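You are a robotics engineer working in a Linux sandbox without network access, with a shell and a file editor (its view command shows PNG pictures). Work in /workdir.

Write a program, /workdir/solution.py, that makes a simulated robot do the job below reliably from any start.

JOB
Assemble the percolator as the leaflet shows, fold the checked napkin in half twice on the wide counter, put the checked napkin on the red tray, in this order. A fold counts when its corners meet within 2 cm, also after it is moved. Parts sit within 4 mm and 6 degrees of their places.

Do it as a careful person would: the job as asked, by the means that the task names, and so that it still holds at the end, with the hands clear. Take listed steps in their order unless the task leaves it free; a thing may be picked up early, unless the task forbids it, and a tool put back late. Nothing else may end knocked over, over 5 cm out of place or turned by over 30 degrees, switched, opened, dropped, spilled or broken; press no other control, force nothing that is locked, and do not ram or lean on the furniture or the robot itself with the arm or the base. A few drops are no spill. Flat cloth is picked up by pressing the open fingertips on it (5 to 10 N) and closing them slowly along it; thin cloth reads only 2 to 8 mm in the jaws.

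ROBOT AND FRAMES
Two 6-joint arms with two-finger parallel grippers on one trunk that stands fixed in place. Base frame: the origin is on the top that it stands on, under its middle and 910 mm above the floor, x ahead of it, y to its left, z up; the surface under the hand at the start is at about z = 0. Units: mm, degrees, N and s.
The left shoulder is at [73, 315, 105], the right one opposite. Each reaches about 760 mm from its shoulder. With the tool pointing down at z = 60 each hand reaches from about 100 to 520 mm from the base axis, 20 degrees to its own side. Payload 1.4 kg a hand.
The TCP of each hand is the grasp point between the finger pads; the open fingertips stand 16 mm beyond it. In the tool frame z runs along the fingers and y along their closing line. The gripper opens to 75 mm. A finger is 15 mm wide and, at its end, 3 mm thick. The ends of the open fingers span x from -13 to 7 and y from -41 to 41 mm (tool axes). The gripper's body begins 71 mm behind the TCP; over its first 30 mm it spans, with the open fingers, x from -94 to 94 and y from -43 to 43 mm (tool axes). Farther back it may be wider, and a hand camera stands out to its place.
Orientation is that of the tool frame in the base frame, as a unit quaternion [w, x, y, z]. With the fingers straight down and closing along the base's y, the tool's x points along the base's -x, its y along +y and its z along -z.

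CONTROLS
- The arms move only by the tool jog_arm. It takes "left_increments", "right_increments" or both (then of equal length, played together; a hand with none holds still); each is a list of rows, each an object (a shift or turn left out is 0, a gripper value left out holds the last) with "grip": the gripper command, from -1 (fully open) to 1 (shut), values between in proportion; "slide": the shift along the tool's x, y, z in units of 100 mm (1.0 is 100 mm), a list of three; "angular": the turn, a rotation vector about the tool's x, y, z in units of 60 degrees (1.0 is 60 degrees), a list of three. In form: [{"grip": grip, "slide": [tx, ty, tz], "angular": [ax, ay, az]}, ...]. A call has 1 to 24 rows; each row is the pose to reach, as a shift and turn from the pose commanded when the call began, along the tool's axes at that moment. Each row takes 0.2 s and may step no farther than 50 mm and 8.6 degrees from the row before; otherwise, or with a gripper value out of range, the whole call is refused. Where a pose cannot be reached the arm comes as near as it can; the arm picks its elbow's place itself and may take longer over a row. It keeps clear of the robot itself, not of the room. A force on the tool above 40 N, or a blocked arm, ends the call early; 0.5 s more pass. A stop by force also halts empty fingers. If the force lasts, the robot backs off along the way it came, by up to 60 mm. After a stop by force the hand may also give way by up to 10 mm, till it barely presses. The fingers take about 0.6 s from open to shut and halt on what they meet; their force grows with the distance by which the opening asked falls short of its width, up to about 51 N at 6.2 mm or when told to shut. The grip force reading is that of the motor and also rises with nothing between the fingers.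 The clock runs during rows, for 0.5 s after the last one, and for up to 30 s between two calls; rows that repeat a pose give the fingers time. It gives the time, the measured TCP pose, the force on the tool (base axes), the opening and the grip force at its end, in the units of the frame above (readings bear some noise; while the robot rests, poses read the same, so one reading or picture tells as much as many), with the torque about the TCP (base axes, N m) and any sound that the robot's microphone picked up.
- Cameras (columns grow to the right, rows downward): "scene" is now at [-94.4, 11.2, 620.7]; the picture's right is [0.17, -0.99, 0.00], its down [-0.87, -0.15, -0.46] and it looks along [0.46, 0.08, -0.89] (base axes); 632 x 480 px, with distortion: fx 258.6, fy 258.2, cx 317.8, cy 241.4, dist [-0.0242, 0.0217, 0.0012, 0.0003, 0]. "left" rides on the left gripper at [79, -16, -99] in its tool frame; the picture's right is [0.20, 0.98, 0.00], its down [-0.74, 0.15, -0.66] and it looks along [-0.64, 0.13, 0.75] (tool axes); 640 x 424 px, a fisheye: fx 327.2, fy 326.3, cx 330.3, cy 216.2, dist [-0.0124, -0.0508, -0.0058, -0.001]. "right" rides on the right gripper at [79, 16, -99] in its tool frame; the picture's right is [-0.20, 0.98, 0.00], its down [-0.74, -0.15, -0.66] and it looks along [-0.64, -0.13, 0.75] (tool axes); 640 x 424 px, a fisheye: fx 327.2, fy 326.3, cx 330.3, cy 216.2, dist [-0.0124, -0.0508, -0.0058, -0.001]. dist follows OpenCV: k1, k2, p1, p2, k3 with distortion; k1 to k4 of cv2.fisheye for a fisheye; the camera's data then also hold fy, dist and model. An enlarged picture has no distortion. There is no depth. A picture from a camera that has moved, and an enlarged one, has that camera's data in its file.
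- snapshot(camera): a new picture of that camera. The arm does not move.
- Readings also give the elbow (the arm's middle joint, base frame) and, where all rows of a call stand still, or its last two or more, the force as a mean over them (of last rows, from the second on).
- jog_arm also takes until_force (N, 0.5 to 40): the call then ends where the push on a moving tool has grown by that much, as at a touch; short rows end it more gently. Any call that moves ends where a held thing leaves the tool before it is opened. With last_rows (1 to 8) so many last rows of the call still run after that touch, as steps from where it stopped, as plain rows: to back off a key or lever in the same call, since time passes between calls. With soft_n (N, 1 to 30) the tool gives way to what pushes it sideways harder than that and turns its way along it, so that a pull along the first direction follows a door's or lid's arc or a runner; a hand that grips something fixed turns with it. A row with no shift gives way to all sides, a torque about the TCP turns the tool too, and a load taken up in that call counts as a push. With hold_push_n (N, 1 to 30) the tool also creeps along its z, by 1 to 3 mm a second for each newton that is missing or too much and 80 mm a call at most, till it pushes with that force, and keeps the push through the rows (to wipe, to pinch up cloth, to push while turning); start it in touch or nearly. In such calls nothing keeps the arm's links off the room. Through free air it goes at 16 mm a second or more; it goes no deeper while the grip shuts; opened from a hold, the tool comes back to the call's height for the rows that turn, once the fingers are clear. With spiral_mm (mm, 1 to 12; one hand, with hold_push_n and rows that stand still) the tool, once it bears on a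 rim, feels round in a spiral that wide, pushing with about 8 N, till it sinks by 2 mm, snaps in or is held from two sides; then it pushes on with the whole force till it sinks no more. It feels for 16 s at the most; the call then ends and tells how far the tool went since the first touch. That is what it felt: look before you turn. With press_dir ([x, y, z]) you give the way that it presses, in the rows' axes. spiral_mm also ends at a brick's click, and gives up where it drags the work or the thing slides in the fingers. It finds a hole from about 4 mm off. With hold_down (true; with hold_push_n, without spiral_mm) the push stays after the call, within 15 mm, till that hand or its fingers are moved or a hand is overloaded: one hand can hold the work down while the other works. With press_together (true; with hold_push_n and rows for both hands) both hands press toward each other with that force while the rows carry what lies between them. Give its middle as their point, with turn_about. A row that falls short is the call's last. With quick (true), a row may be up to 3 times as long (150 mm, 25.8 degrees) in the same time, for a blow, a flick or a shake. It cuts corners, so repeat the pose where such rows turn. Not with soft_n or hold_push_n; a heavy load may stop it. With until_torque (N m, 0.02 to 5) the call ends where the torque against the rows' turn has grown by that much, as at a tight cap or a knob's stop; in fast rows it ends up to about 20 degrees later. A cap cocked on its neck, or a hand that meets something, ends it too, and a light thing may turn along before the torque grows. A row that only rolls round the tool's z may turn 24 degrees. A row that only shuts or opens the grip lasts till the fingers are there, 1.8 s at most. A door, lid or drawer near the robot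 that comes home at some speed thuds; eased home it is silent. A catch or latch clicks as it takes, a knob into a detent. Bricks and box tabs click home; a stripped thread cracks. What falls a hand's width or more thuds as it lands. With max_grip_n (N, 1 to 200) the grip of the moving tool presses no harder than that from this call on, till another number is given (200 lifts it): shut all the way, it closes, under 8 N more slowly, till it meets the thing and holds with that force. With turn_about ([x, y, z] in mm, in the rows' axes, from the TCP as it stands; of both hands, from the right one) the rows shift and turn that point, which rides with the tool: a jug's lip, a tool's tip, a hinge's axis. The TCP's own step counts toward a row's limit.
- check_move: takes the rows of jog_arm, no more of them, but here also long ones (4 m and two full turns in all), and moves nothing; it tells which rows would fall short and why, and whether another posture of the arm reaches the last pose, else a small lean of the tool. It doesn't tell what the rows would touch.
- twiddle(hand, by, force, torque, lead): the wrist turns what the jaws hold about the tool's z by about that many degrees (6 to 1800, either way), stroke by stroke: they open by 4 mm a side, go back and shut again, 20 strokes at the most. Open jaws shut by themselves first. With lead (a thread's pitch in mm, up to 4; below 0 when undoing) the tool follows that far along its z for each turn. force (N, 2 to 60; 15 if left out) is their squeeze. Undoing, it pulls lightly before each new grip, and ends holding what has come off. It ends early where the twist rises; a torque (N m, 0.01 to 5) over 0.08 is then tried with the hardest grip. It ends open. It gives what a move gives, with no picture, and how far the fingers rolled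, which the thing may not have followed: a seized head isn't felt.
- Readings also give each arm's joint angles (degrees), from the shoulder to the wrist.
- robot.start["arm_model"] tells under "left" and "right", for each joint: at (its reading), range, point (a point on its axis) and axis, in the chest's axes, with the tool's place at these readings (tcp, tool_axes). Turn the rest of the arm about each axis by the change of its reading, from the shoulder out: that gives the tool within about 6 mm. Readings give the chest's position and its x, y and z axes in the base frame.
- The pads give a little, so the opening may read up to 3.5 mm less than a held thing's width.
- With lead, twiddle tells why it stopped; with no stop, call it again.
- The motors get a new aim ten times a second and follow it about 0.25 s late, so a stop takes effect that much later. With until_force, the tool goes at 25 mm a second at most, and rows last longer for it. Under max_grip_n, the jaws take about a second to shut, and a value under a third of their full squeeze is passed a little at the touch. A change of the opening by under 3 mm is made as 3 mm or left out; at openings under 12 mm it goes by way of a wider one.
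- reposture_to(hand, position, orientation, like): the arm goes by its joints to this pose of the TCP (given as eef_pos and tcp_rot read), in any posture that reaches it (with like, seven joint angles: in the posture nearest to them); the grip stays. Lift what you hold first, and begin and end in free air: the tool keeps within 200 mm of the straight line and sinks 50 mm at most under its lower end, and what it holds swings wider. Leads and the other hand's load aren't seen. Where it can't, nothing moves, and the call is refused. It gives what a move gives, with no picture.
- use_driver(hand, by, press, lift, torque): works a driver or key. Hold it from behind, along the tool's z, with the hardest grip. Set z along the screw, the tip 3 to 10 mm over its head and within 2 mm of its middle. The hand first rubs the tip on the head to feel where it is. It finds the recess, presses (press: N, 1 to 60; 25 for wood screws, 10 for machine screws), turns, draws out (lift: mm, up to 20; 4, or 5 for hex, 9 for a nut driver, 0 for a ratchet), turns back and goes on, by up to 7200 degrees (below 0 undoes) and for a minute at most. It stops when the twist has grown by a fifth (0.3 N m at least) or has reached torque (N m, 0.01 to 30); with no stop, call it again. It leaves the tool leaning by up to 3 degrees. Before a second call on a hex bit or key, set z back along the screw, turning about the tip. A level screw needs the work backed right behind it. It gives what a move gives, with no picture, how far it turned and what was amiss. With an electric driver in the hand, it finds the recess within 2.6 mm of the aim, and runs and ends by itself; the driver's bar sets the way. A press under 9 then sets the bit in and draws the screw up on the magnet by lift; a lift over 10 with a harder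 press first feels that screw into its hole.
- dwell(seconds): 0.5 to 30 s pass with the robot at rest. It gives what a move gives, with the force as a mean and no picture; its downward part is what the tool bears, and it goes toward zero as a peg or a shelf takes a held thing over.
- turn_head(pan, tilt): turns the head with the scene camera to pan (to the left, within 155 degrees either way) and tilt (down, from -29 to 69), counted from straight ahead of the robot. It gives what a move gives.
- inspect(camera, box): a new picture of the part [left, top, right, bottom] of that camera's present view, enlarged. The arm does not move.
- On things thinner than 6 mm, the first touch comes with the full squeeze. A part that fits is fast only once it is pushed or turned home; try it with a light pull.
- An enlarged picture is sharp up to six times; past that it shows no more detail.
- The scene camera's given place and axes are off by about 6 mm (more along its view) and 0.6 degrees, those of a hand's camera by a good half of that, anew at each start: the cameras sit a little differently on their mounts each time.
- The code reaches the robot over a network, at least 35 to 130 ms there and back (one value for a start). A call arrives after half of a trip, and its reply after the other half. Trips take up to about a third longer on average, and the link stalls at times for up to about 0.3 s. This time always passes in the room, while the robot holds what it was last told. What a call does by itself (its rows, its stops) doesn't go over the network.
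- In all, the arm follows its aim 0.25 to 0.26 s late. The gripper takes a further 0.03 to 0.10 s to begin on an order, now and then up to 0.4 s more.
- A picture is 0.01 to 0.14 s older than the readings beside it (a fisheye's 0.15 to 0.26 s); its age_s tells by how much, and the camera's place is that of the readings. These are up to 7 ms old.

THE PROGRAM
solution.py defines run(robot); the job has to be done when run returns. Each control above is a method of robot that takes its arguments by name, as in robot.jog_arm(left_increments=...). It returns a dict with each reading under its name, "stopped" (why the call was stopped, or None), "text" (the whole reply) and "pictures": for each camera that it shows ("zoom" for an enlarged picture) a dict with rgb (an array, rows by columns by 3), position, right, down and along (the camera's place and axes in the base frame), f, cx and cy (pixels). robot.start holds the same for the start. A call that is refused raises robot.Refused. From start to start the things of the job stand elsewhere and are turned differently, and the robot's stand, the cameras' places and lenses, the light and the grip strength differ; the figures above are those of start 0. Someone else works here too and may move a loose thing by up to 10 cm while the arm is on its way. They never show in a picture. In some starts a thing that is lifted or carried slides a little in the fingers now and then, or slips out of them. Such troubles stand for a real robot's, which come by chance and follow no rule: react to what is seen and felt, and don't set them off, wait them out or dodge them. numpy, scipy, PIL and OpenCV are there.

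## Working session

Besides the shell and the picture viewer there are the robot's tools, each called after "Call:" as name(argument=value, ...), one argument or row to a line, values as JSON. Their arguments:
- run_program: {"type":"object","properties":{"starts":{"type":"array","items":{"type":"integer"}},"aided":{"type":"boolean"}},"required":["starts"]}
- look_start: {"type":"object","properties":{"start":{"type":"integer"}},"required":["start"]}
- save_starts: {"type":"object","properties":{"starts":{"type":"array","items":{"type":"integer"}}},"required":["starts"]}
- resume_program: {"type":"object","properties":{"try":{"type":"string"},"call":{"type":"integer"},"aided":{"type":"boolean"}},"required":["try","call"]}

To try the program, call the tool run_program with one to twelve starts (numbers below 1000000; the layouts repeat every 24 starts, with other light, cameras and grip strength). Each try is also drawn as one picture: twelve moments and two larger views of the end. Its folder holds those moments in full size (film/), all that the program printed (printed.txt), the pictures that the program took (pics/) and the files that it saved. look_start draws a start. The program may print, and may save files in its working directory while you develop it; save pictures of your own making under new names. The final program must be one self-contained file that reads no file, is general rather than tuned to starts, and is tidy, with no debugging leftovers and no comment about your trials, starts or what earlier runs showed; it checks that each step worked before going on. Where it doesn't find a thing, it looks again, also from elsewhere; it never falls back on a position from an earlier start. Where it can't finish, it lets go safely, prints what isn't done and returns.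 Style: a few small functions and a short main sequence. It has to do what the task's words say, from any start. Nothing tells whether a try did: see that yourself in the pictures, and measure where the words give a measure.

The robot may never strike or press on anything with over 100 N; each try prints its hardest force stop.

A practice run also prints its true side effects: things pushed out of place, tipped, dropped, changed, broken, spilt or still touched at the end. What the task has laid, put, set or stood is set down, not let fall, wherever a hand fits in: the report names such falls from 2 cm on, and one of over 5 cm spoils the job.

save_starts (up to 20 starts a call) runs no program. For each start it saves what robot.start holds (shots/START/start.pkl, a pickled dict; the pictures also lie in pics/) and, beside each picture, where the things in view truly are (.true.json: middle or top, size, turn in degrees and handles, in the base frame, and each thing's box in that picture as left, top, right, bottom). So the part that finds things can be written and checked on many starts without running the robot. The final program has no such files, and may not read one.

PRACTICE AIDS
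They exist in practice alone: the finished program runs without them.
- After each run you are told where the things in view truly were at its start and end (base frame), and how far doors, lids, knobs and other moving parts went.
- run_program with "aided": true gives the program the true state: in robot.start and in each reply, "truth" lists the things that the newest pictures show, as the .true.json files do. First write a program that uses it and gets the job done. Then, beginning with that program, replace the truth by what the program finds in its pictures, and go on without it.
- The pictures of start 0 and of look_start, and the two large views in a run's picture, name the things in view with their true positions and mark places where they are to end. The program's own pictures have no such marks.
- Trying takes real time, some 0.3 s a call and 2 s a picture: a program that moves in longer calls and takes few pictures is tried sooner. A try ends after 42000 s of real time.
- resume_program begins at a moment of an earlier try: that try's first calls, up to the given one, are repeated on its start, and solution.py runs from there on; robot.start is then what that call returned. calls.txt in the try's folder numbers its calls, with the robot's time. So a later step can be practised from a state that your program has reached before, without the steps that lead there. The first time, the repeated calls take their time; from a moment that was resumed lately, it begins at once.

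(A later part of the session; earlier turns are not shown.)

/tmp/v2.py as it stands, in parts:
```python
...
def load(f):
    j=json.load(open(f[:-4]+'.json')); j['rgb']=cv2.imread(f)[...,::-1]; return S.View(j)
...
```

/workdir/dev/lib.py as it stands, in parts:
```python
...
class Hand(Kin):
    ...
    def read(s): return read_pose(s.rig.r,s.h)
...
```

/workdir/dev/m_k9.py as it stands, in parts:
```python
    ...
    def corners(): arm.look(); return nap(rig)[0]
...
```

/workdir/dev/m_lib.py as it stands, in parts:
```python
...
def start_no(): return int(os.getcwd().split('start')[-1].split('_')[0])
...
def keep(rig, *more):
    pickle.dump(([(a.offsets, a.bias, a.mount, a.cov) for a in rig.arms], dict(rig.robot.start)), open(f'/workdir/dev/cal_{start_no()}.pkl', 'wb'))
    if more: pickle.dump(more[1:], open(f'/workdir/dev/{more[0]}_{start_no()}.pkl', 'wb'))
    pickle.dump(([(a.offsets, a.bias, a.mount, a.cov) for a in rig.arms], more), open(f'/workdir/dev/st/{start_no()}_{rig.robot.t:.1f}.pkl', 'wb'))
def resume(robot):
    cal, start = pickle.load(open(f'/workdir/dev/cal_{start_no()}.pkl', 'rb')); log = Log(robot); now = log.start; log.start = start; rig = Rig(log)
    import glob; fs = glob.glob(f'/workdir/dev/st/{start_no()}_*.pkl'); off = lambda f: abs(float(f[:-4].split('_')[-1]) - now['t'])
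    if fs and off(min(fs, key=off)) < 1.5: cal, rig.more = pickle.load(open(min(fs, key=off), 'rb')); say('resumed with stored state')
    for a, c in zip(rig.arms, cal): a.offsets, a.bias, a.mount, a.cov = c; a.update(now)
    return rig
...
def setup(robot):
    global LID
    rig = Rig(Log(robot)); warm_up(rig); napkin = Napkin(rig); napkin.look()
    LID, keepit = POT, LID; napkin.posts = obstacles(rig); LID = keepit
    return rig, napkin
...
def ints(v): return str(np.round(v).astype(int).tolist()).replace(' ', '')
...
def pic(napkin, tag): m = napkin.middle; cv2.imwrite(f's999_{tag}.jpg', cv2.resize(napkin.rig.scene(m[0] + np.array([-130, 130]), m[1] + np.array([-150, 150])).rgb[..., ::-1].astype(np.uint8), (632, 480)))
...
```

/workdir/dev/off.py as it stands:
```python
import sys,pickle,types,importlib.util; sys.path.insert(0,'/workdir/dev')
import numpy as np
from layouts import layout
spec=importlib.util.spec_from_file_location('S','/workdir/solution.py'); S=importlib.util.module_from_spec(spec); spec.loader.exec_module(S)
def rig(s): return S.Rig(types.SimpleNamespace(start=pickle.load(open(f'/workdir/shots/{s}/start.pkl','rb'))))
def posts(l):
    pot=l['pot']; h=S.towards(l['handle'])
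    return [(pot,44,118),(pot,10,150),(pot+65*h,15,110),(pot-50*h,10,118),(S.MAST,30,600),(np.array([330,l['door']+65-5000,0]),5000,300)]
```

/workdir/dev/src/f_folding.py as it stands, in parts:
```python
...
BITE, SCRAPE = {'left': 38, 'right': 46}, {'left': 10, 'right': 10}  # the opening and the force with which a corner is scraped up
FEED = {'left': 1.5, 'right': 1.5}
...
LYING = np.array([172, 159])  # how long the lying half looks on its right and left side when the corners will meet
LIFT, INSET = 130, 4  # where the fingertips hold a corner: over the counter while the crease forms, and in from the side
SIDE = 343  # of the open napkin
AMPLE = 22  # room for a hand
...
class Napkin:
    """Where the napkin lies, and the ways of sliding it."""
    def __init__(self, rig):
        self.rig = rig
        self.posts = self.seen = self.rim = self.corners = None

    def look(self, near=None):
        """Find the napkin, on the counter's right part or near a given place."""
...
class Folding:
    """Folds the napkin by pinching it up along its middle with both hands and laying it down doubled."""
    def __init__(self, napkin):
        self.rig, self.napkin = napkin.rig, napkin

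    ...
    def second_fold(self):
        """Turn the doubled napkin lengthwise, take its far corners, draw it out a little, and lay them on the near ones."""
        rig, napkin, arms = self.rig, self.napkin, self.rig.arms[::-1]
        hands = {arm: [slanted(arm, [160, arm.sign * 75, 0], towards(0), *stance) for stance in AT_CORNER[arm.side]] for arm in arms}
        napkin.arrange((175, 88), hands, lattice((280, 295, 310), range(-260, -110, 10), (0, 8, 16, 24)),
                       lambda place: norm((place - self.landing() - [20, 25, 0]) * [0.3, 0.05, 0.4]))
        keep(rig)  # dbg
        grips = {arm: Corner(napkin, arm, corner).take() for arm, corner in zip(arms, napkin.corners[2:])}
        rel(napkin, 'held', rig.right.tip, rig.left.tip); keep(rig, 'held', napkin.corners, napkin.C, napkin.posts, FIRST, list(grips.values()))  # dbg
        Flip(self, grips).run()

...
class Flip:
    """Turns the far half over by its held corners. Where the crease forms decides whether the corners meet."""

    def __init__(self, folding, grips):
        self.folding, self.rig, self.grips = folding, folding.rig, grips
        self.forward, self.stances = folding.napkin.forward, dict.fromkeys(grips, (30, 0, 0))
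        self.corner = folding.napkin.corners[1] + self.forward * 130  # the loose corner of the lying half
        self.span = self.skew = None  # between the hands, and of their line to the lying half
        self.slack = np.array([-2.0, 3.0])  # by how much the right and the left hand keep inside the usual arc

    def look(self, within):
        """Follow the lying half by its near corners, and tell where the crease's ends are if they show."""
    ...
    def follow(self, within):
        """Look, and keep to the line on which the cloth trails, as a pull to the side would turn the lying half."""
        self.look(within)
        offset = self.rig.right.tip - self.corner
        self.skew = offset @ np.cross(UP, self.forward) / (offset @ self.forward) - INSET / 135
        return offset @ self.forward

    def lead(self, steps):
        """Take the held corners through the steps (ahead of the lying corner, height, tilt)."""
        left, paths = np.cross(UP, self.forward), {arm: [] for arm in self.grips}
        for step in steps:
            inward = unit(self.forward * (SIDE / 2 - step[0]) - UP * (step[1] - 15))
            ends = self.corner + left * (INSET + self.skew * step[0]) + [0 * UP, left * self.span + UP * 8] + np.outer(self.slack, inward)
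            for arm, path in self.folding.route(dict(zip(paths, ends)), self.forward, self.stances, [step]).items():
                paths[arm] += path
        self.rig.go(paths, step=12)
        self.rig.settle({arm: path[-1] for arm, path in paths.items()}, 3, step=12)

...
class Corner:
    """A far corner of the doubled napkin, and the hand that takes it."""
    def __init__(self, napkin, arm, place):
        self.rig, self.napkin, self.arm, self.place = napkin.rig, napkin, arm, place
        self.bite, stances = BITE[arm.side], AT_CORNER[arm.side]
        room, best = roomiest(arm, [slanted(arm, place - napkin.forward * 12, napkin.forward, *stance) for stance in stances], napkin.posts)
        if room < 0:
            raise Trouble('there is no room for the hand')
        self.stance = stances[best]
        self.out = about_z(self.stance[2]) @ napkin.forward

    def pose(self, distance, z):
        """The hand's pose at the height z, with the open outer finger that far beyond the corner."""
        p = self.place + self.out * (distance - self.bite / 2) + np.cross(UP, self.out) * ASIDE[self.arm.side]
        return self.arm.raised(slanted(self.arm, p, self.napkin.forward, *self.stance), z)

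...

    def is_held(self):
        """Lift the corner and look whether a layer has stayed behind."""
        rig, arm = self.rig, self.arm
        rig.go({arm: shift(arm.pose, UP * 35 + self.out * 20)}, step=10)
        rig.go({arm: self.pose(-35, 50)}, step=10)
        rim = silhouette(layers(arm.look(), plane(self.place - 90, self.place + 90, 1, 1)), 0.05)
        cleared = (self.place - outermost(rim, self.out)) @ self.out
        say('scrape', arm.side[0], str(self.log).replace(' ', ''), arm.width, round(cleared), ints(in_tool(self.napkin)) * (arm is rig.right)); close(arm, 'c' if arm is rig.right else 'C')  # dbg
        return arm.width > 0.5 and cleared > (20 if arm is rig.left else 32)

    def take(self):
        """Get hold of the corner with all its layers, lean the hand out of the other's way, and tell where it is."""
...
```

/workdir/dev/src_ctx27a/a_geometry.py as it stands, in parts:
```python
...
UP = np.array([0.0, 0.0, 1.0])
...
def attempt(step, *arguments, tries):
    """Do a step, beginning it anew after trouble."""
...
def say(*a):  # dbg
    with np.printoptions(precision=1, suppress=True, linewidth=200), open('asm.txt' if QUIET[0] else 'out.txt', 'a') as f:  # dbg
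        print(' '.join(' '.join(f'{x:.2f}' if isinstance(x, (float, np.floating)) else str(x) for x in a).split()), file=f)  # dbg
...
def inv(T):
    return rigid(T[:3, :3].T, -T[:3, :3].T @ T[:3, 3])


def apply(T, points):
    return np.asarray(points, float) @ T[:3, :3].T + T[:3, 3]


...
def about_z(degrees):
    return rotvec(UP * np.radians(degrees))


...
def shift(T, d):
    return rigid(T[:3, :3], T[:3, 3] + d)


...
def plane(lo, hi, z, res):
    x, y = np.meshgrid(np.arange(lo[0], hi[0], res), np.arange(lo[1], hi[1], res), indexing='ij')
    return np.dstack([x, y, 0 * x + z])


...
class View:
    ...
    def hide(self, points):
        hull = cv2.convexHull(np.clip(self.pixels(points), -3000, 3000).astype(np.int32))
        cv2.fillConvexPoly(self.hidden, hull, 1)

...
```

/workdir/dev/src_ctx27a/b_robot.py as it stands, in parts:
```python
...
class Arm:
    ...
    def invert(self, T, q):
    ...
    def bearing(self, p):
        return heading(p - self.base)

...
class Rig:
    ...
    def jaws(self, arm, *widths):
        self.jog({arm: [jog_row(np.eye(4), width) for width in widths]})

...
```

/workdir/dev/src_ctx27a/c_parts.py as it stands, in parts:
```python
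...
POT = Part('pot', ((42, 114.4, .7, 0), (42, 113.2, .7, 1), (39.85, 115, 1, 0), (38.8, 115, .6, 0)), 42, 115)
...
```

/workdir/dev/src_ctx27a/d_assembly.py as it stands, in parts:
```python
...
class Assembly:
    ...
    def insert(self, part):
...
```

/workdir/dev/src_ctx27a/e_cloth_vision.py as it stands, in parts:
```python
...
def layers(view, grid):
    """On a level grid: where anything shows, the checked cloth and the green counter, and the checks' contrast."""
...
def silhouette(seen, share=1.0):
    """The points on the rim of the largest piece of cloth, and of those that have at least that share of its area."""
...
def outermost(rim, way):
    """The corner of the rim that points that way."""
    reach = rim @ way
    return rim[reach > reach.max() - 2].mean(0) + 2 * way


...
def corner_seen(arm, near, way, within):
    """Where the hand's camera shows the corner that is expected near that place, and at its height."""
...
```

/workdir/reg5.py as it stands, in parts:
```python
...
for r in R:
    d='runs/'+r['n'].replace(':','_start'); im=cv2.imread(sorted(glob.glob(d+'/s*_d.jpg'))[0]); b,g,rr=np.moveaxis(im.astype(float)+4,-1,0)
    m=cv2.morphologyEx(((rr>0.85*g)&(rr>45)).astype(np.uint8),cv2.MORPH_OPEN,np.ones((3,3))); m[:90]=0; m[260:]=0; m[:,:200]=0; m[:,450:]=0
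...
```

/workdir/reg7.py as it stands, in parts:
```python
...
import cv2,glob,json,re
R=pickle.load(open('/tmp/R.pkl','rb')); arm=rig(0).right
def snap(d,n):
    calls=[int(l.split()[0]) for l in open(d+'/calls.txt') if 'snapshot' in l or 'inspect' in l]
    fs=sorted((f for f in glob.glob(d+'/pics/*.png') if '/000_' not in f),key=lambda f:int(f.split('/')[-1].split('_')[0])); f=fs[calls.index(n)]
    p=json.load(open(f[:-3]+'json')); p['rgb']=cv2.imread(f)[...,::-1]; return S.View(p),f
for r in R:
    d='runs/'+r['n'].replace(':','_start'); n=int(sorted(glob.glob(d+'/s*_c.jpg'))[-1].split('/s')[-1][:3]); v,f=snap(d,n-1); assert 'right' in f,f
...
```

View /workdir/pics/m.png

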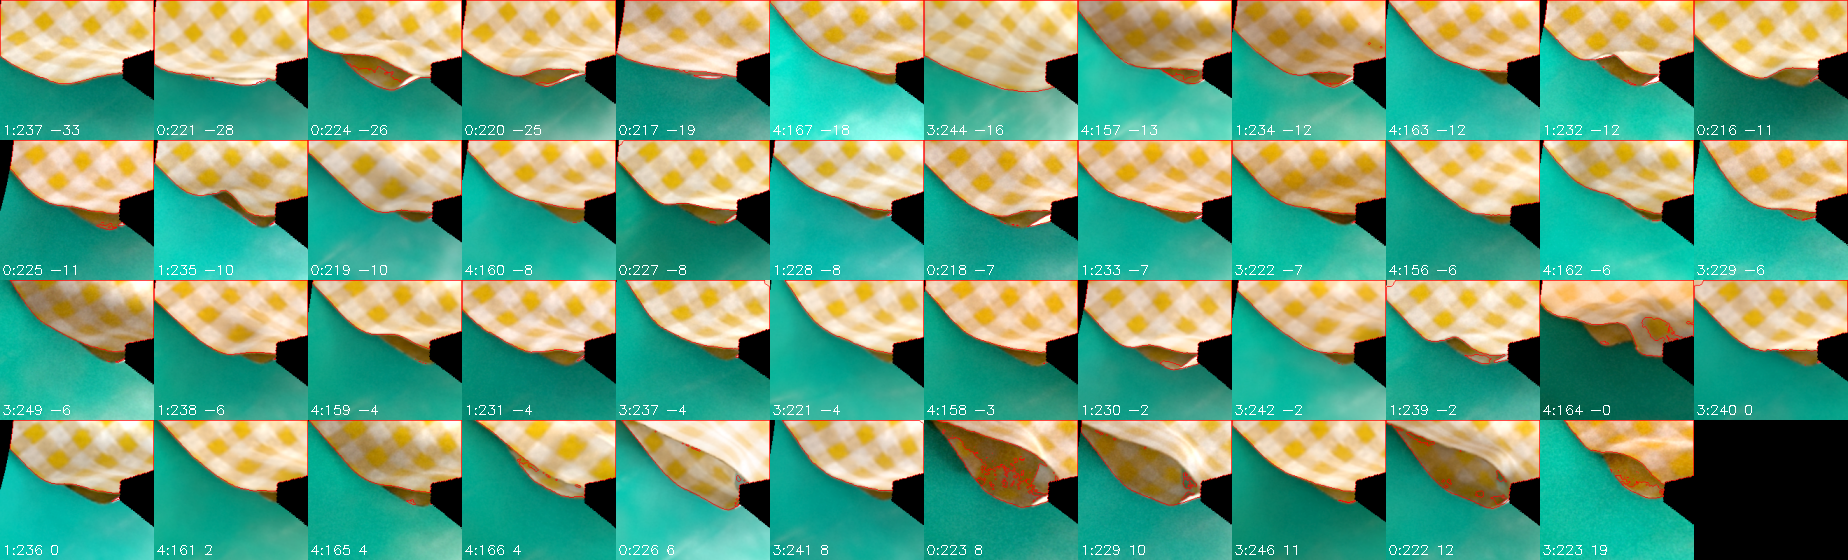

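```bash
cd /workdir && cat > reg8.py <<'EOF'
import pickle,numpy as np
R=pickle.load(open('/tmp/R2.pkl','rb')); y=np.array([r['y'] for r in R]); new=np.array([r['n'][:3] in('173','174') for r in R])
ys=np.arange(-70,40,.5)
for nm in ('counter','cloth'):
    E=np.array([(50-(r['L'][3].sum(0))*.5) if nm=='counter' else r['L'][2].sum(0)*.5-50 for r in R])
    band=lambda a,b:E[:,(ys>=a)&(ys<b)].mean(1)
    res=[]
    for a in ((0,12),(5,15),(-5,10),(10,16),None):
        for b in ((-20,-5),(-30,-10),(-40,-20),(-50,-30),(-60,-40),(-50,-10)):
            s=(band(*a) if a else 0)-band(*b); c=np.polyfit(s,y,1); e=y-np.polyval(c,s); res.append((e.std().round(1),e[new].std().round(1),a,b,c.round(2)))
    for t in sorted(res,key=lambda t:t[0])[:4]+[min((t for t in res if t[2] is None),key=lambda t:t[0])]: print(nm,*t)
    if nm=='counter':
        _,_,a,b,c=min(res,key=lambda t:t[0]); s=band(*a)-band(*b); print(*['%s%.0f>%d'%('*'*int(new[i]),s[i],y[i]) for i in np.argsort(s)])
        e=y-np.polyval(c,s); ok=np.array([r['span']<160 for r in R])
        print({k:round(np.corrcoef(e[ok],[r[k] for r in R if r['span']<160])[0,1],2) for k in 'span h dN a0 sk e0 e1'.split()})
EOF
python3 reg8.py
```

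```text
counter 6.5 6.6 (-5, 10) (-60, -40) [  0.89 -30.6 ]
counter 6.6 6.6 (0, 12) (-60, -40) [  0.82 -29.3 ]
counter 6.7 6.3 (-5, 10) (-50, -30) [  1.12 -27.8 ]
counter 6.9 6.3 (0, 12) (-50, -30) [  1.01 -26.32]
counter 7.3 6.8 None (-60, -40) [  0.71 -20.2 ]
3>-33 6>-28 10>-19 10>-25 *16>-16 18>-11 20>-26 22>-4 23>-12 23>-7 *24>0 24>-8 25>-1 25>-11 *25>0 25>-5 25>0 25>-10 *26>-13 26>-7 26>-2 *27>-7 27>10 27>-11 28>-8 28>-10 *30>-18 *30>-6 *30>-3 *31>-8 *32>11 *32>-11 *33>-6 *33>2 *34>-4 *34>-2 *35>-4 *35>-6 *37>3 *37>8 *37>-6 37>12 *38>-3 41>5 42>8 *46>3 *48>19
{'span': np.float64(0.11), 'h': np.float64(-0.04), 'dN': np.float64(-0.1), 'a0': np.float64(0.16), 'sk': np.float64(0.03), 'e0': np.float64(0.08), 'e1': np.float64(0.06)}
cloth 7.1 6.7 None (-60, -40) [  0.7  -20.49]
cloth 7.4 7.4 (0, 12) (-60, -40) [  0.77 -23.72]
cloth 7.4 7.5 (10, 16) (-60, -40) [  0.73 -23.45]
cloth 7.5 7.4 (5, 15) (-60, -40) [  0.74 -23.35]
cloth 7.1 6.7 None (-60, -40) [  0.7  -20.49]
```

```bash
cd /workdir && cat > reg9.py <<'EOF'
exec(open('reg7.py').read().split('for r in R:')[0].replace('/tmp/R.pkl','/tmp/R2.pkl'))
ys=np.arange(-70,40,.5); out=[]
for r in R:
    d='runs/'+r['n'].replace(':','_start'); n=int(sorted(glob.glob(d+'/s*_d.jpg'))[0].split('/s')[-1][:3])+1; v,f=snap(d,n); assert 'right' in f,f
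    t=float(open(d+'/calls.txt').read().split('\n')[n-1].split()[1]); fs=glob.glob(f"dev/st/{r['n'][4:]}_*.pkl"); f=min(fs,key=lambda f:abs(float(f[:-4].split('_')[-1])-t)); cal,more=pickle.load(open(f,'rb'))
    if not more or more[0]!='down': print('no',r['n']); continue
    arm.offsets,arm.bias,arm.mount,arm.cov=cal[1]; fw=more[1]; arm.read=v.pose@S.inv(arm.camera); arm.q=arm.invert(arm.read,np.radians([arm.bearing(arm.read[:3,3]),25,80,70,90,0]))[0]; arm.width=2
    v.pose=arm.pose@S.shift(arm.camera,arm.mount)
    for sign in (-1,1): v.hide(S.apply(arm.pose,(S.FINGER+[0,1,0])*[1,sign,1]))
    arm.look=lambda: v; left=np.cross(S.UP,fw); ins=4 if r['n'][:3]=='174' else 12
    try: N=S.corner_seen(arm,(arm.tip-16*fw-ins*left)*S.FLAT,S.about_z(-145)@fw,40)
    except S.Trouble: print('unseen',r['n']); continue
    E=50-r['L'][3].sum(0)*.5; s=E[(ys>=-5)&(ys<10)].mean()-E[(ys>=-60)&(ys<-40)].mean()
    out.append((s,ins,(arm.tip-N)@left-ins,(arm.tip-N)@fw,r['e0'],r['dN'],r['y']+ins,r['x']))
A=np.array(out); print(len(A),A.mean(0).round(1),A.std(0).round(1)); names='s ins lat ahead e0 dN'.split()
for tgt,sets in ((6,([0,1],[0,1,2],[0,1,2,3])),(7,([],[3],[4],[5],[3,4],[3,0],[3,5]))):
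    for ks in sets:
        M=np.c_[np.ones(len(A)),A[:,ks]]; c=np.linalg.lstsq(M,A[:,tgt],rcond=None)[0]; e=(A[:,tgt]-M@c)/(1-np.diag(M@np.linalg.pinv(M))); print('yx'[tgt-6],[names[k] for k in ks],c.round(2),'loo %.1f mad %.1f'%(e.std(),1.48*np.median(abs(e))))
print(*['%.0f>%d'%(a[3],a[7]) for a in A[np.argsort(A[:,3])]])
EOF
python3 reg9.py
```

```text
47 [28.  10.  -3.3 23.5 -0.8 -6.3  4.1  0.1] [ 9.3  3.5  7.7  8.   6.6  6.8 10.9  8.1]
y ['s', 'ins'] [-37.76   0.94   1.56] loo 6.6 mad 6.6
y ['s', 'ins', 'lat'] [-38.12   0.95   1.55  -0.07] loo 6.7 mad 7.0
y ['s', 'ins', 'lat', 'ahead'] [-39.55   0.96   1.57  -0.05   0.05] loo 6.9 mad 7.4
x [] [0.07] loo 8.2 mad 5.9
x ['ahead'] [15.05 -0.64] loo 6.6 mad 6.1
x ['e0'] [-0.33 -0.5 ] loo 7.8 mad 5.9
x ['dN'] [2.83 0.43] loo 7.9 mad 4.9
x ['ahead', 'e0'] [13.28 -0.57 -0.35] loo 6.4 mad 4.1
x ['ahead', 's'] [17.7  -0.66 -0.07] loo 6.9 mad 6.1
x ['ahead', 'dN'] [14.74 -0.59  0.14] loo 6.7 mad 5.4
8>5 9>9 15>-5 15>4 15>12 16>5 16>9 17>8 17>9 17>11 18>19 18>3 19>-1 19>2 19>0 20>2 20>0 20>-2 20>-1 21>4 21>1 21>1 21>1 21>0 22>10 22>-2 22>3 22>2 23>0 25>-3 26>-5 26>-5 26>-11 26>4 27>-11 27>2 27>-2 30>-9 33>-11 34>-10 34>-1 36>-26 36>0 37>-8 38>7 38>-3 46>-16
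```

```bash
cd /workdir && cp -r dev/src dev/src_ctx28a && python3 - <<'EOF'
import sys; sys.path.insert(0,'dev'); from ed import sub
sub('f_folding.py',
"LIFT, INSET = 130, 4  # where the fingertips hold a corner: over the counter while the crease forms, and in from the side\n",
"LIFT = 130  # how high the corners are held while the crease forms\n",
"""        grips = {arm: Corner(napkin, arm, corner).take() for arm, corner in zip(arms, napkin.corners[2:])}
""","""        corners = [Corner(napkin, arm, place) for arm, place in zip(arms, napkin.corners[2:])]
        grips = {corner.arm: corner.take() for corner in corners}
""",
"Flip(self, grips).run()","Flip(self, grips, corners[0].inset).run()",
"""    def __init__(self, folding, grips):
        self.folding, self.rig, self.grips = folding, folding.rig, grips
""","""    def __init__(self, folding, grips, inset):
        self.folding, self.rig, self.grips, self.inset = folding, folding.rig, grips, inset
""",
"- INSET / 135","- self.inset / 135",
"left * (INSET + self.skew","left * (self.inset + self.skew",
"""        self.out = about_z(self.stance[2]) @ napkin.forward
""","""        self.out = about_z(self.stance[2]) @ napkin.forward
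        self.inset = None  # how far in from the napkin's side the right hand holds it
""",
"""        rim = silhouette(layers(arm.look(), plane(self.place - 90, self.place + 90, 1, 1)), 0.05)
        cleared = (self.place - outermost(rim, self.out)) @ self.out
""","""        seen = layers(arm.look(), plane(arm.tip - 110, arm.tip + 110, 1, 1))
        cleared = (self.place - outermost(silhouette(seen, 0.03), self.out)) @ self.out
        self.inset = self.depth(seen)
""",
"round(cleared), ints(in_tool","round(cleared), f'in{self.inset:.0f}' * (arm is rig.right), ints(in_tool",
"cleared > (20 if","cleared > (25 if",
"""    def is_held(self):""",'''    def depth(self, seen):
        """How far in from the side the lifted corner is held; the cloth's edge then falls back less beside the jaws."""
        ahead, aside = np.moveaxis((seen.grid - self.arm.tip) @ np.c_[self.out, np.cross(UP, self.out) * self.arm.sign], -1, 0)
        near, far = (np.mean(seen.counter[(np.abs(ahead) < 50) & (np.abs(aside - y) < 9)]) for y in (-2, 50))
        return np.clip(26 - 63 * (far - near), -4, 22)

    def is_held(self):''')
EOF
cat > dev/m_k41.py <<'EOF'


def run(robot):
    global LID
    n = start_no()
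    if n % 2: FEED['left'] = -2
    else: FEED['left'] = 0; BITE['left'] = 33
    if robot.start['t'] > 1: rig = resume(robot); napkin = Napkin(rig)
    else: rig, napkin = setup(robot)
    LID = POT
    rig.on_cloth = True; F = Folding(napkin)
    try:
        attempt(F.fold, 1, tries=3); attempt(F.fold, 2, tries=1); pic(napkin, 'z')
        keep(rig)
    except Trouble as t: say('FAILED', t)
EOF
grep -h "scrape l" runs/17[0134]_*/out.txt | awk '{print $4":"$5}' | sort -t: -k2 -n | tr '\n' ' '; echo; grep -h "scrape r" runs/17[0134]_*/out.txt | awk '{print $4":"$5}' | sort -t: -k2 -n | tr '\n' ' '
```

```text
0.00:-4 0.00:2 0.00:7 0.00:12 0.00:13 0.00:17 0.00:18 0.00:19 1.50:21 0.00:22 1.70:24 0.00:27 1.70:27 1.80:27 0.00:28 1.70:28 0.00:30 1.70:31 1.80:32 1.80:35 1.50:36 1.60:36 1.90:36 2.00:36 2.00:36 2.10:36 1.70:37 1.80:37 1.90:37 1.90:37 1.90:37 2.10:37 2.40:37 1.90:38 2.10:38 1.80:40 1.80:40 1.90:40 1.90:40 1.90:40 2.00:40 2.10:40 2.10:40 1.70:41 1.80:41 1.80:42 1.90:42 2.10:42 1.60:43 2.00:43 1.90:44 2.20:44 1.70:45 1.80:45 2.20:45 1.60:46 1.60:47 1.80:47 2.10:47 1.90:49 
2.20:-4 2.30:0 1.50:3 1.50:10 2.20:12 1.70:13 1.70:13 1.90:23 2.90:40 2.10:41 2.40:42 2.00:43 2.20:44 2.50:44 2.20:45 2.30:45 1.10:46 2.10:46 2.10:46 2.20:46 2.60:46 1.80:48 2.60:50 2.20:51 2.20:51 2.70:51 1.80:52 2.20:52 2.20:52 2.70:52 2.80:52 3.00:52 1.70:53 1.80:53 1.80:53 2.20:53 2.30:53 2.50:53 1.90:54 1.90:54 2.30:54 2.40:54 2.70:54 1.80:55 1.90:55 1.90:55 2.00:55 2.20:55 2.30:55 2.30:55 2.40:55 1.80:56 2.50:56 2.20:57 2.40:57 1.70:58 
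```

```bash
cd /workdir && python3 - <<'EOF'
import sys; sys.path.insert(0,'dev'); from ed import sub
sub('f_folding.py',"outermost(silhouette(seen, 0.03), self.out)) @","outermost(silhouette(seen, 0.015), self.out)) @","return arm.width > 0.5 and cleared > (25","return arm.width > 1.3 and cleared > (23")
EOF
python3 dev/build.py dev/m_k41.py && python3 -m pyflakes solution.py 2>/dev/null | head
```

```text
1851 lines
```

Call:
run_program(
  starts=[144,145,146,147,148,149,150,151,152,153,154,155],
  aided=true,
)

```text
start 144: the program ran to its end; ended at 412 s after 328 calls; force stops 0; side effects: gingham napkin is still touched; picture: runs/175_start144/film.png
truly, at the start (base frame, mm): percolator middle [365.0, 108.0, 58.0], turned 176.0 degrees; pump stem middle [224.0, 380.0, 56.0], turned 122.0 degrees; coil spring middle [305.0, 354.0, 12.0], turned 122.0 degrees; coffee strainer middle [285.0, 269.0, 22.0], turned 122.0 degrees; spreader disc middle [397.0, 338.0, 10.0], turned 122.0 degrees; percolator lid middle [326.0, 440.0, 24.0], turned 122.0 degrees; checked napkin middle [422.0, -206.0, 0.0], its own corners [[238.0, -36.0, 1.0], [255.0, -379.0, 1.0], [597.0, -368.0, 1.0], [579.0, -26.0, 1.0]], 100% lying open; wide counter top [400.0, 70.0, 0.0], turned -90.0 degrees; red tray top [307.0, 360.0, 4.0], turned 122.0 degrees; red tray middle [307.0, 360.0, 6.0], turned 122.0 degrees; microwave door middle [481.0, -493.0, 144.0], turned to 0.0 degrees (shut 0.0, open 100.0); microwave time dial middle [236.0, -468.0, 149.0], turned to 0.0 degrees (shut 0.0, open 330.0); microwave stop button middle [258.0, -477.0, 47.0], slid to -0.0 (shut 0.0, open 2.0); microwave start button middle [214.0, -477.0, 47.0], slid to -0.0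 (shut 0.0, open 2.0); orange t-shirt middle [195.0, 794.0, 2.0], its own corners (two of the hem, then the upper outer ends) [[362.0, 1025.0, 2.0], [29.0, 1025.0, 2.0], [-57.0, 679.0, 3.0], [447.0, 679.0, 3.0]], the middle of its top edge [195.0, 591.0, 2.0], 100% lying open; microwave turntable middle [472.0, -663.0, 49.0], turned to 0.0 degrees (shut 0.0, open 90.0)
truly, at the end (base frame, mm): percolator middle [365.0, 108.0, 58.0], turned 176.0 degrees; pump stem middle [224.0, 380.0, 56.0], turned 122.0 degrees; coil spring middle [305.0, 354.0, 12.0], turned 122.0 degrees; coffee strainer middle [285.0, 269.0, 22.0], turned 122.0 degrees; spreader disc middle [397.0, 338.0, 10.0], turned 122.0 degrees; percolator lid middle [326.0, 440.0, 24.0], turned 122.0 degrees; checked napkin middle [308.0, -176.0, 4.0], its own corners [[427.0, -235.0, 32.0], [139.0, -236.0, 1.0], [135.0, -233.0, 2.0], [427.0, -236.0, 28.0]], 47% lying open; wide counter top [400.0, 70.0, 0.0], turned -90.0 degrees; red tray top [307.0, 360.0, 4.0], turned 122.0 degrees; microwave door middle [481.0, -493.0, 144.0], turned to 0.0 degrees (shut 0.0, open 100.0); microwave time dial middle [236.0, -468.0, 149.0], turned to 0.0 degrees (shut 0.0, open 330.0); percolator leaflet middle [697.0, 156.0, 133.0], turned -90.0 degrees
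truly, parts that move: microwave door turns from 0 (shut) to 100 (open) degrees: 0 at the start, 0 to 0 on the way, 0 at the end; microwave time dial turns from 0 (shut) to 330 (open) degrees: 0 at the start, 0 to 0 on the way, 0 at the end; microwave stop button slides from 0 (shut) to 2 (open) mm: -0 at the start, -0 to -0 on the way, -0 at the end; microwave start button slides from 0 (shut) to 2 (open) mm: -0 at the start, -0 to -0 on the way, -0 at the end; microwave turntable turns from 0 (shut) to 90 (open) degrees: 0 at the start, 0 to 0 on the way, 0 at the end; toaster cancel button slides from 0 (shut) to 2 (open) mm: -0 at the start, -0 to -0 on the way, -0 at the end; toaster browning dial turns from 0 (shut) to 250 (open) degrees: 100 at the start, 100 to 100 on the way, 100 at the end; back bar stool seat turns from -90 (shut) to 90 (open) degrees: 0 at the start, 0 to 0 on the way, 0 at the end

start 145: the program ran to its end; ended at 335 s after 267 calls; force stops 0; side effects: none; picture: runs/175_start145/film.png
truly, at the start (base frame, mm): percolator middle [271.0, 50.0, 58.0], turned -2.0 degrees; pump stem middle [380.0, 369.0, 56.0], turned 3.0 degrees; coil spring middle [319.0, 310.0, 12.0], turned 3.0 degrees; coffee strainer middle [254.0, 368.0, 22.0], turned 3.0 degrees; spreader disc middle [261.0, 237.0, 10.0], turned 3.0 degrees; percolator lid middle [385.0, 251.0, 24.0], turned 3.0 degrees; checked napkin middle [390.0, -229.0, 0.0], its own corners [[187.0, -82.0, 1.0], [245.0, -421.0, 1.0], [583.0, -370.0, 1.0], [525.0, -31.0, 1.0]], 100% lying open; wide counter top [400.0, 20.0, 0.0], turned -90.0 degrees; red tray top [324.0, 306.0, 4.0], turned 3.0 degrees; red tray middle [324.0, 306.0, 6.0], turned 3.0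 degrees; microwave door middle [481.0, -543.0, 144.0], turned to 0.0 degrees (shut 0.0, open 100.0); microwave time dial middle [236.0, -518.0, 149.0], turned to 0.0 degrees (shut 0.0, open 330.0); microwave stop button middle [258.0, -527.0, 47.0], slid to -0.0 (shut 0.0, open 2.0); microwave start button middle [214.0, -527.0, 47.0], slid to -0.0 (shut 0.0, open 2.0); percolator leaflet middle [699.0, 154.0, 133.0], turned -96.0 degrees; splint basket middle [630.0, 630.0, 43.0], turned -180.0 degrees
truly, at the end (base frame, mm): percolator middle [271.0, 50.0, 58.0], turned -2.0 degrees; pump stem middle [380.0, 369.0, 56.0], turned 3.0 degrees; coil spring middle [319.0, 310.0, 12.0], turned 3.0 degrees; coffee strainer middle [254.0, 368.0, 22.0], turned 3.0 degrees; spreader disc middle [261.0, 237.0, 10.0], turned 3.0 degrees; percolator lid middle [385.0, 251.0, 24.0], turned 3.0 degrees; checked napkin middle [351.0, -237.0, 5.0], its own corners [[277.0, -323.0, 12.0], [290.0, -316.0, 1.0], [280.0, -317.0, 1.0], [276.0, -322.0, 10.0]], 27% lying open; wide counter top [400.0, 20.0, 0.0], turned -90.0 degrees; red tray top [324.0, 306.0, 4.0], turned 3.0 degrees; microwave time dial middle [236.0, -518.0, 149.0], turned to 0.0 degrees (shut 0.0, open 330.0); microwave door middle [481.0, -543.0, 144.0], turned to 0.0 degrees (shut 0.0, open 100.0); red tray middle [324.0, 306.0, 6.0], turned 3.0 degrees; microwave stop button middle [258.0, -527.0, 47.0], slid to -0.0 (shut 0.0, open 2.0); microwave start button middle [214.0, -527.0, 47.0], slid to -0.0 (shut 0.0, open 2.0); glass dish middle [425.0, -728.0, 296.0], turned 180.0 degrees
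truly, parts that move: microwave door turns from 0 (shut) to 100 (open) degrees: 0 at the start, 0 to 0 on the way, 0 at the end; microwave time dial turns from 0 (shut) to 330 (open) degrees: 0 at the start, 0 to 0 on the way, 0 at the end; microwave stop button slides from 0 (shut) to 2 (open) mm: -0 at the start, -0 to -0 on the way, -0 at the end; microwave start button slides from 0 (shut) to 2 (open) mm: -0 at the start, -0 to -0 on the way, -0 at the end; microwave turntable turns from 0 (shut) to 90 (open) degrees: 0 at the start, 0 to 0 on the way, 0 at the end; toaster cancel button slides from 0 (shut) to 2 (open) mm: -0 at the start, -0 to -0 on the way, -0 at the end; toaster browning dial turns from 0 (shut) to 250 (open) degrees: 100 at the start, 100 to 100 on the way, 100 at the end; toaster lever slides from 0 (shut) to 76 (open) mm: -0 at the start, -0 to -0 on the way, -0 at the end

start 146: the program ran to its end; ended at 431 s after 345 calls; force stops 0; side effects: none; picture: runs/175_start146/film.png
truly, at the start (base frame, mm): percolator middle [431.0, 58.0, 58.0], turned 157.0 degrees; pump stem middle [255.0, 235.0, 56.0], turned 179.0 degrees; coil spring middle [320.0, 289.0, 12.0], turned 179.0 degrees; coffee strainer middle [381.0, 226.0, 22.0], turned 179.0 degrees; spreader disc middle [383.0, 358.0, 10.0], turned 179.0 degrees; percolator lid middle [259.0, 353.0, 24.0], turned 179.0 degrees; checked napkin middle [412.0, -269.0, 0.0], its own corners [[240.0, -87.0, 1.0], [234.0, -430.0, 1.0], [575.0, -442.0, 1.0], [582.0, -100.0, 1.0]], 100% lying open; wide counter top [400.0, 20.0, 0.0], turned -90.0 degrees; red tray top [316.0, 294.0, 4.0], turned 179.0 degrees; red tray middle [316.0, 294.0, 6.0], turned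 179.0 degrees; microwave door middle [481.0, -543.0, 144.0], turned to 0.0 degrees (shut 0.0, open 100.0); microwave time dial middle [236.0, -518.0, 149.0], turned to 0.0 degrees (shut 0.0, open 330.0); microwave stop button middle [258.0, -527.0, 47.0], slid to -0.0 (shut 0.0, open 2.0); microwave start button middle [214.0, -527.0, 47.0], slid to -0.0 (shut 0.0, open 2.0); percolator leaflet middle [741.0, 104.0, 133.0], turned -89.0 degrees; splint basket middle [630.0, 630.0, 43.0], turned -180.0 degrees
truly, at the end (base frame, mm): percolator middle [431.0, 58.0, 58.0], turned 157.0 degrees; pump stem middle [255.0, 235.0, 56.0], turned 179.0 degrees; coil spring middle [320.0, 289.0, 12.0], turned 179.0 degrees; coffee strainer middle [381.0, 226.0, 22.0], turned 179.0 degrees; spreader disc middle [383.0, 358.0, 10.0], turned 179.0 degrees; percolator lid middle [259.0, 353.0, 24.0], turned 179.0 degrees; checked napkin middle [381.0, -142.0, 8.0], its own corners [[311.0, -217.0, 14.0], [320.0, -222.0, 1.0], [316.0, -217.0, 2.0], [316.0, -220.0, 19.0]], 25% lying open; wide counter top [400.0, 20.0, 0.0], turned -90.0 degrees; red tray top [316.0, 294.0, 4.0], turned 179.0 degrees; microwave time dial middle [236.0, -518.0, 149.0], turned to 0.0 degrees (shut 0.0, open 330.0); microwave door middle [481.0, -543.0, 144.0], turned to 0.0 degrees (shut 0.0, open 100.0); red tray middle [316.0, 294.0, 6.0], turned 179.0 degrees; microwave stop button middle [258.0, -527.0, 47.0], slid to -0.0 (shut 0.0, open 2.0); microwave start button middle [214.0, -527.0, 47.0], slid to -0.0 (shut 0.0, open 2.0); glass dish middle [425.0, -728.0, 296.0], turned 180.0 degrees
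truly, parts that move: microwave door turns from 0 (shut) to 100 (open) degrees: 0 at the start, 0 to 0 on the way, 0 at the end; microwave time dial turns from 0 (shut) to 330 (open) degrees: 0 at the start, 0 to 0 on the way, 0 at the end; microwave stop button slides from 0 (shut) to 2 (open) mm: -0 at the start, -0 to -0 on the way, -0 at the end; microwave start button slides from 0 (shut) to 2 (open) mm: -0 at the start, -0 to -0 on the way, -0 at the end; microwave turntable turns from 0 (shut) to 90 (open) degrees: 0 at the start, 0 to 0 on the way, 0 at the end; toaster cancel button slides from 0 (shut) to 2 (open) mm: -0 at the start, -0 to -0 on the way, -0 at the end; back bar stool seat turns from -90 (shut) to 90 (open) degrees: 0 at the start, 0 to 0 on the way, 0 at the end

start 147: the program ran to its end; ended at 305 s after 241 calls; force stops 0; side effects: none; picture: runs/175_start147/film.png
truly, at the start (base frame, mm): percolator middle [441.0, 120.0, 58.0], turned -131.0 degrees; pump stem middle [281.0, 349.0, 56.0], turned -178.0 degrees; coil spring middle [343.0, 408.0, 12.0], turned -178.0 degrees; coffee strainer middle [407.0, 349.0, 22.0], turned -178.0 degrees; spreader disc middle [402.0, 480.0, 10.0], turned -178.0 degrees; percolator lid middle [278.0, 467.0, 24.0], turned -178.0 degrees; checked napkin middle [392.0, -166.0, 0.0], its own corners [[164.0, -63.0, 1.0], [288.0, -384.0, 1.0], [609.0, -266.0, 1.0], [486.0, 54.0, 1.0]], 100% lying open; wide counter top [400.0, 70.0, 0.0], turned -90.0 degrees; red tray top [339.0, 412.0, 4.0], turned -178.0 degrees; red tray middle [339.0, 412.0, 6.0], turned -178.0 degrees; microwave door middle [481.0, -493.0, 144.0], turned to 0.0 degrees (shut 0.0, open 100.0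); microwave time dial middle [236.0, -468.0, 149.0], turned to 0.0 degrees (shut 0.0, open 330.0); microwave stop button middle [258.0, -477.0, 47.0], slid to -0.0 (shut 0.0, open 2.0); microwave start button middle [214.0, -477.0, 47.0], slid to -0.0 (shut 0.0, open 2.0); orange t-shirt middle [195.0, 794.0, 2.0], its own corners (two of the hem, then the upper outer ends) [[362.0, 1025.0, 2.0], [29.0, 1025.0, 2.0], [-57.0, 679.0, 3.0], [447.0, 679.0, 3.0]], the middle of its top edge [195.0, 591.0, 2.0], 100% lying open; microwave turntable middle [472.0, -663.0, 49.0], turned to 0.0 degrees (shut 0.0, open 90.0)
truly, at the end (base frame, mm): percolator middle [441.0, 120.0, 58.0], turned -131.0 degrees; pump stem middle [281.0, 349.0, 56.0], turned -178.0 degrees; coffee strainer middle [407.0, 349.0, 22.0], turned -178.0 degrees; spreader disc middle [402.0, 480.0, 10.0], turned -178.0 degrees; percolator lid middle [278.0, 467.0, 24.0], turned -178.0 degrees; checked napkin middle [326.0, -171.0, 4.0], its own corners [[265.0, -263.0, 4.0], [281.0, -270.0, 1.0], [271.0, -265.0, 1.0], [259.0, -264.0, 9.0]], 27% lying open; wide counter top [400.0, 70.0, 0.0], turned -90.0 degrees; red tray top [339.0, 412.0, 4.0], turned -178.0 degrees; microwave time dial middle [236.0, -468.0, 149.0], turned to 0.0 degrees (shut 0.0, open 330.0); microwave door middle [481.0, -493.0, 144.0], turned to 0.0 degrees (shut 0.0, open 100.0); microwave stop button middle [258.0, -477.0, 47.0], slid to -0.0 (shut 0.0, open 2.0); microwave start button middle [214.0, -477.0, 47.0], slid to -0.0 (shut 0.0, open 2.0); red tray middle [339.0, 412.0, 6.0], turned -178.0 degrees; glass dish middle [425.0, -678.0, 296.0], turned 180.0 degrees
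truly, parts that move: microwave door turns from 0 (shut) to 100 (open) degrees: 0 at the start, 0 to 0 on the way, 0 at the end; microwave time dial turns from 0 (shut) to 330 (open) degrees: 0 at the start, 0 to 0 on the way, 0 at the end; microwave stop button slides from 0 (shut) to 2 (open) mm: -0 at the start, -0 to -0 on the way, -0 at the end; microwave start button slides from 0 (shut) to 2 (open) mm: -0 at the start, -0 to -0 on the way, -0 at the end; microwave turntable turns from 0 (shut) to 90 (open) degrees: 0 at the start, 0 to 0 on the way, 0 at the end; toaster cancel button slides from 0 (shut) to 2 (open) mm: -0 at the start, -0 to -0 on the way, -0 at the end; toaster browning dial turns from 0 (shut) to 250 (open) degrees: 100 at the start, 100 to 100 on the way, 100 at the end; toaster lever slides from 0 (shut) to 76 (open) mm: -0 at the start, -0 to -0 on the way, -0 at the end

start 148: the program ran to its end; ended at 270 s after 202 calls; force stops 0; side effects: none; picture: runs/175_start148/film.png
truly, at the start (base frame, mm): percolator middle [410.0, 139.0, 58.0], turned -155.0 degrees; pump stem middle [406.0, 322.0, 56.0], turned -88.0 degrees; coil spring middle [348.0, 385.0, 12.0], turned -88.0 degrees; coffee strainer middle [408.0, 449.0, 22.0], turned -88.0 degrees; spreader disc middle [276.0, 445.0, 10.0], turned -88.0 degrees; percolator lid middle [288.0, 321.0, 24.0], turned -88.0 degrees; checked napkin middle [375.0, -202.0, 0.0], its own corners [[186.0, -38.0, 1.0], [214.0, -380.0, 1.0], [555.0, -359.0, 1.0], [527.0, -17.0, 1.0]], 100% lying open; wide counter top [400.0, 20.0, 0.0], turned -90.0 degrees; red tray top [344.0, 381.0, 4.0], turned -88.0 degrees; red tray middle [344.0, 381.0, 6.0], turned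 -88.0 degrees; microwave door middle [481.0, -543.0, 144.0], turned to 0.0 degrees (shut 0.0, open 100.0); orange t-shirt middle [195.0, 744.0, 2.0], its own corners (two of the hem, then the upper outer ends) [[362.0, 975.0, 2.0], [29.0, 975.0, 2.0], [-57.0, 629.0, 3.0], [447.0, 629.0, 3.0]], the middle of its top edge [195.0, 541.0, 2.0], 100% lying open; microwave time dial middle [236.0, -518.0, 149.0], turned to 0.0 degrees (shut 0.0, open 330.0); microwave stop button middle [258.0, -527.0, 47.0], slid to -0.0 (shut 0.0, open 2.0); microwave start button middle [214.0, -527.0, 47.0], slid to -0.0 (shut 0.0, open 2.0); microwave turntable middle [472.0, -713.0, 49.0], turned to 0.0 degrees (shut 0.0, open 90.0)
truly, at the end (base frame, mm): percolator middle [410.0, 139.0, 58.0], turned -155.0 degrees; pump stem middle [406.0, 322.0, 56.0], turned -88.0 degrees; coil spring middle [348.0, 385.0, 12.0], turned -88.0 degrees; coffee strainer middle [408.0, 449.0, 22.0], turned -88.0 degrees; spreader disc middle [276.0, 445.0, 10.0], turned -88.0 degrees; percolator lid middle [288.0, 321.0, 24.0], turned -88.0 degrees; checked napkin middle [307.0, -205.0, 4.0], its own corners [[217.0, -269.0, 5.0], [234.0, -277.0, 1.0], [224.0, -277.0, 1.0], [217.0, -272.0, 10.0]], 28% lying open; wide counter top [400.0, 20.0, 0.0], turned -90.0 degrees; red tray top [344.0, 381.0, 4.0], turned -88.0 degrees; microwave time dial middle [236.0, -518.0, 149.0], turned to 0.0 degrees (shut 0.0, open 330.0); red tray middle [344.0, 381.0, 6.0], turned -88.0 degrees; microwave door middle [481.0, -543.0, 144.0], turned to 0.0 degrees (shut 0.0, open 100.0); microwave stop button middle [258.0, -527.0, 47.0], slid to -0.0 (shut 0.0, open 2.0); microwave start button middle [214.0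, -527.0, 47.0], slid to -0.0 (shut 0.0, open 2.0)
truly, parts that move: microwave door turns from 0 (shut) to 100 (open) degrees: 0 at the start, 0 to 0 on the way, 0 at the end; microwave time dial turns from 0 (shut) to 330 (open) degrees: 0 at the start, 0 to 0 on the way, 0 at the end; microwave stop button slides from 0 (shut) to 2 (open) mm: -0 at the start, -0 to -0 on the way, -0 at the end; microwave start button slides from 0 (shut) to 2 (open) mm: -0 at the start, -0 to -0 on the way, -0 at the end; microwave turntable turns from 0 (shut) to 90 (open) degrees: 0 at the start, 0 to 0 on the way, 0 at the end; toaster cancel button slides from 0 (shut) to 2 (open) mm: -0 at the start, -0 to -0 on the way, -0 at the end; toaster browning dial turns from 0 (shut) to 250 (open) degrees: 100 at the start, 100 to 100 on the way, 100 at the end

start 149: the program ran to its end; ended at 277 s after 214 calls; force stops 0; side effects: none; picture: runs/175_start149/film.png
truly, at the start (base frame, mm): percolator middle [386.0, 98.0, 58.0], turned -168.0 degrees; pump stem middle [278.0, 461.0, 56.0], turned 86.0 degrees; coil spring middle [329.0, 393.0, 12.0], turned 86.0 degrees; coffee strainer middle [263.0, 336.0, 22.0], turned 86.0 degrees; spreader disc middle [394.0, 326.0, 10.0], turned 86.0 degrees; percolator lid middle [395.0, 450.0, 24.0], turned 86.0 degrees; checked napkin middle [353.0, -197.0, 0.0], its own corners [[136.0, -73.0, 1.0], [228.0, -403.0, 1.0], [560.0, -318.0, 1.0], [468.0, 12.0, 1.0]], 100% lying open; wide counter top [400.0, 70.0, 0.0], turned -90.0 degrees; red tray top [333.0, 397.0, 4.0], turned 86.0 degrees; red tray middle [333.0, 397.0, 6.0], turned 86.0 degrees; microwave door middle [481.0, -493.0, 144.0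], turned to 0.0 degrees (shut 0.0, open 100.0); microwave time dial middle [236.0, -468.0, 149.0], turned to 0.0 degrees (shut 0.0, open 330.0); microwave stop button middle [258.0, -477.0, 47.0], slid to -0.0 (shut 0.0, open 2.0); orange t-shirt middle [195.0, 794.0, 2.0], its own corners (two of the hem, then the upper outer ends) [[362.0, 1025.0, 2.0], [29.0, 1025.0, 2.0], [-57.0, 679.0, 3.0], [447.0, 679.0, 3.0]], the middle of its top edge [195.0, 591.0, 2.0], 100% lying open; microwave start button middle [214.0, -477.0, 47.0], slid to -0.0 (shut 0.0, open 2.0); microwave turntable middle [472.0, -663.0, 49.0], turned to 0.0 degrees (shut 0.0, open 90.0)
truly, at the end (base frame, mm): percolator middle [386.0, 98.0, 58.0], turned -168.0 degrees; pump stem middle [278.0, 461.0, 56.0], turned 86.0 degrees; coil spring middle [329.0, 393.0, 12.0], turned 86.0 degrees; coffee strainer middle [263.0, 336.0, 22.0], turned 86.0 degrees; spreader disc middle [394.0, 326.0, 10.0], turned 86.0 degrees; percolator lid middle [395.0, 450.0, 24.0], turned 86.0 degrees; checked napkin middle [354.0, -168.0, 5.0], its own corners [[279.0, -248.0, 4.0], [293.0, -254.0, 1.0], [283.0, -247.0, 1.0], [280.0, -247.0, 13.0]], 27% lying open; red tray top [333.0, 397.0, 4.0], turned 86.0 degrees; microwave time dial middle [236.0, -468.0, 149.0], turned to 0.0 degrees (shut 0.0, open 330.0); microwave door middle [481.0, -493.0, 144.0], turned to 0.0 degrees (shut 0.0, open 100.0); microwave stop button middle [258.0, -477.0, 47.0], slid to -0.0 (shut 0.0, open 2.0); glass dish middle [425.0, -678.0, 296.0], turned 180.0 degrees; microwave start button middle [214.0, -477.0, 47.0], slid to -0.0 (shut 0.0, open 2.0); red tray middle [333.0, 397.0, 6.0], turned 86.0 degrees
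truly, parts that move: microwave door turns from 0 (shut) to 100 (open) degrees: 0 at the start, 0 to 0 on the way, 0 at the end; microwave time dial turns from 0 (shut) to 330 (open) degrees: 0 at the start, 0 to 0 on the way, 0 at the end; microwave stop button slides from 0 (shut) to 2 (open) mm: -0 at the start, -0 to -0 on the way, -0 at the end; microwave start button slides from 0 (shut) to 2 (open) mm: -0 at the start, -0 to -0 on the way, -0 at the end; microwave turntable turns from 0 (shut) to 90 (open) degrees: 0 at the start, 0 to 0 on the way, 0 at the end; toaster cancel button slides from 0 (shut) to 2 (open) mm: -0 at the start, -0 to -0 on the way, -0 at the end; toaster browning dial turns from 0 (shut) to 250 (open) degrees: 100 at the start, 100 to 100 on the way, 100 at the end; toaster lever slides from 0 (shut) to 76 (open) mm: -0 at the start, -0 to -0 on the way, -0 at the end

start 150: the program ran to its end; ended at 380 s after 287 calls; force stops 0; side effects: none; picture: runs/175_start150/film.png
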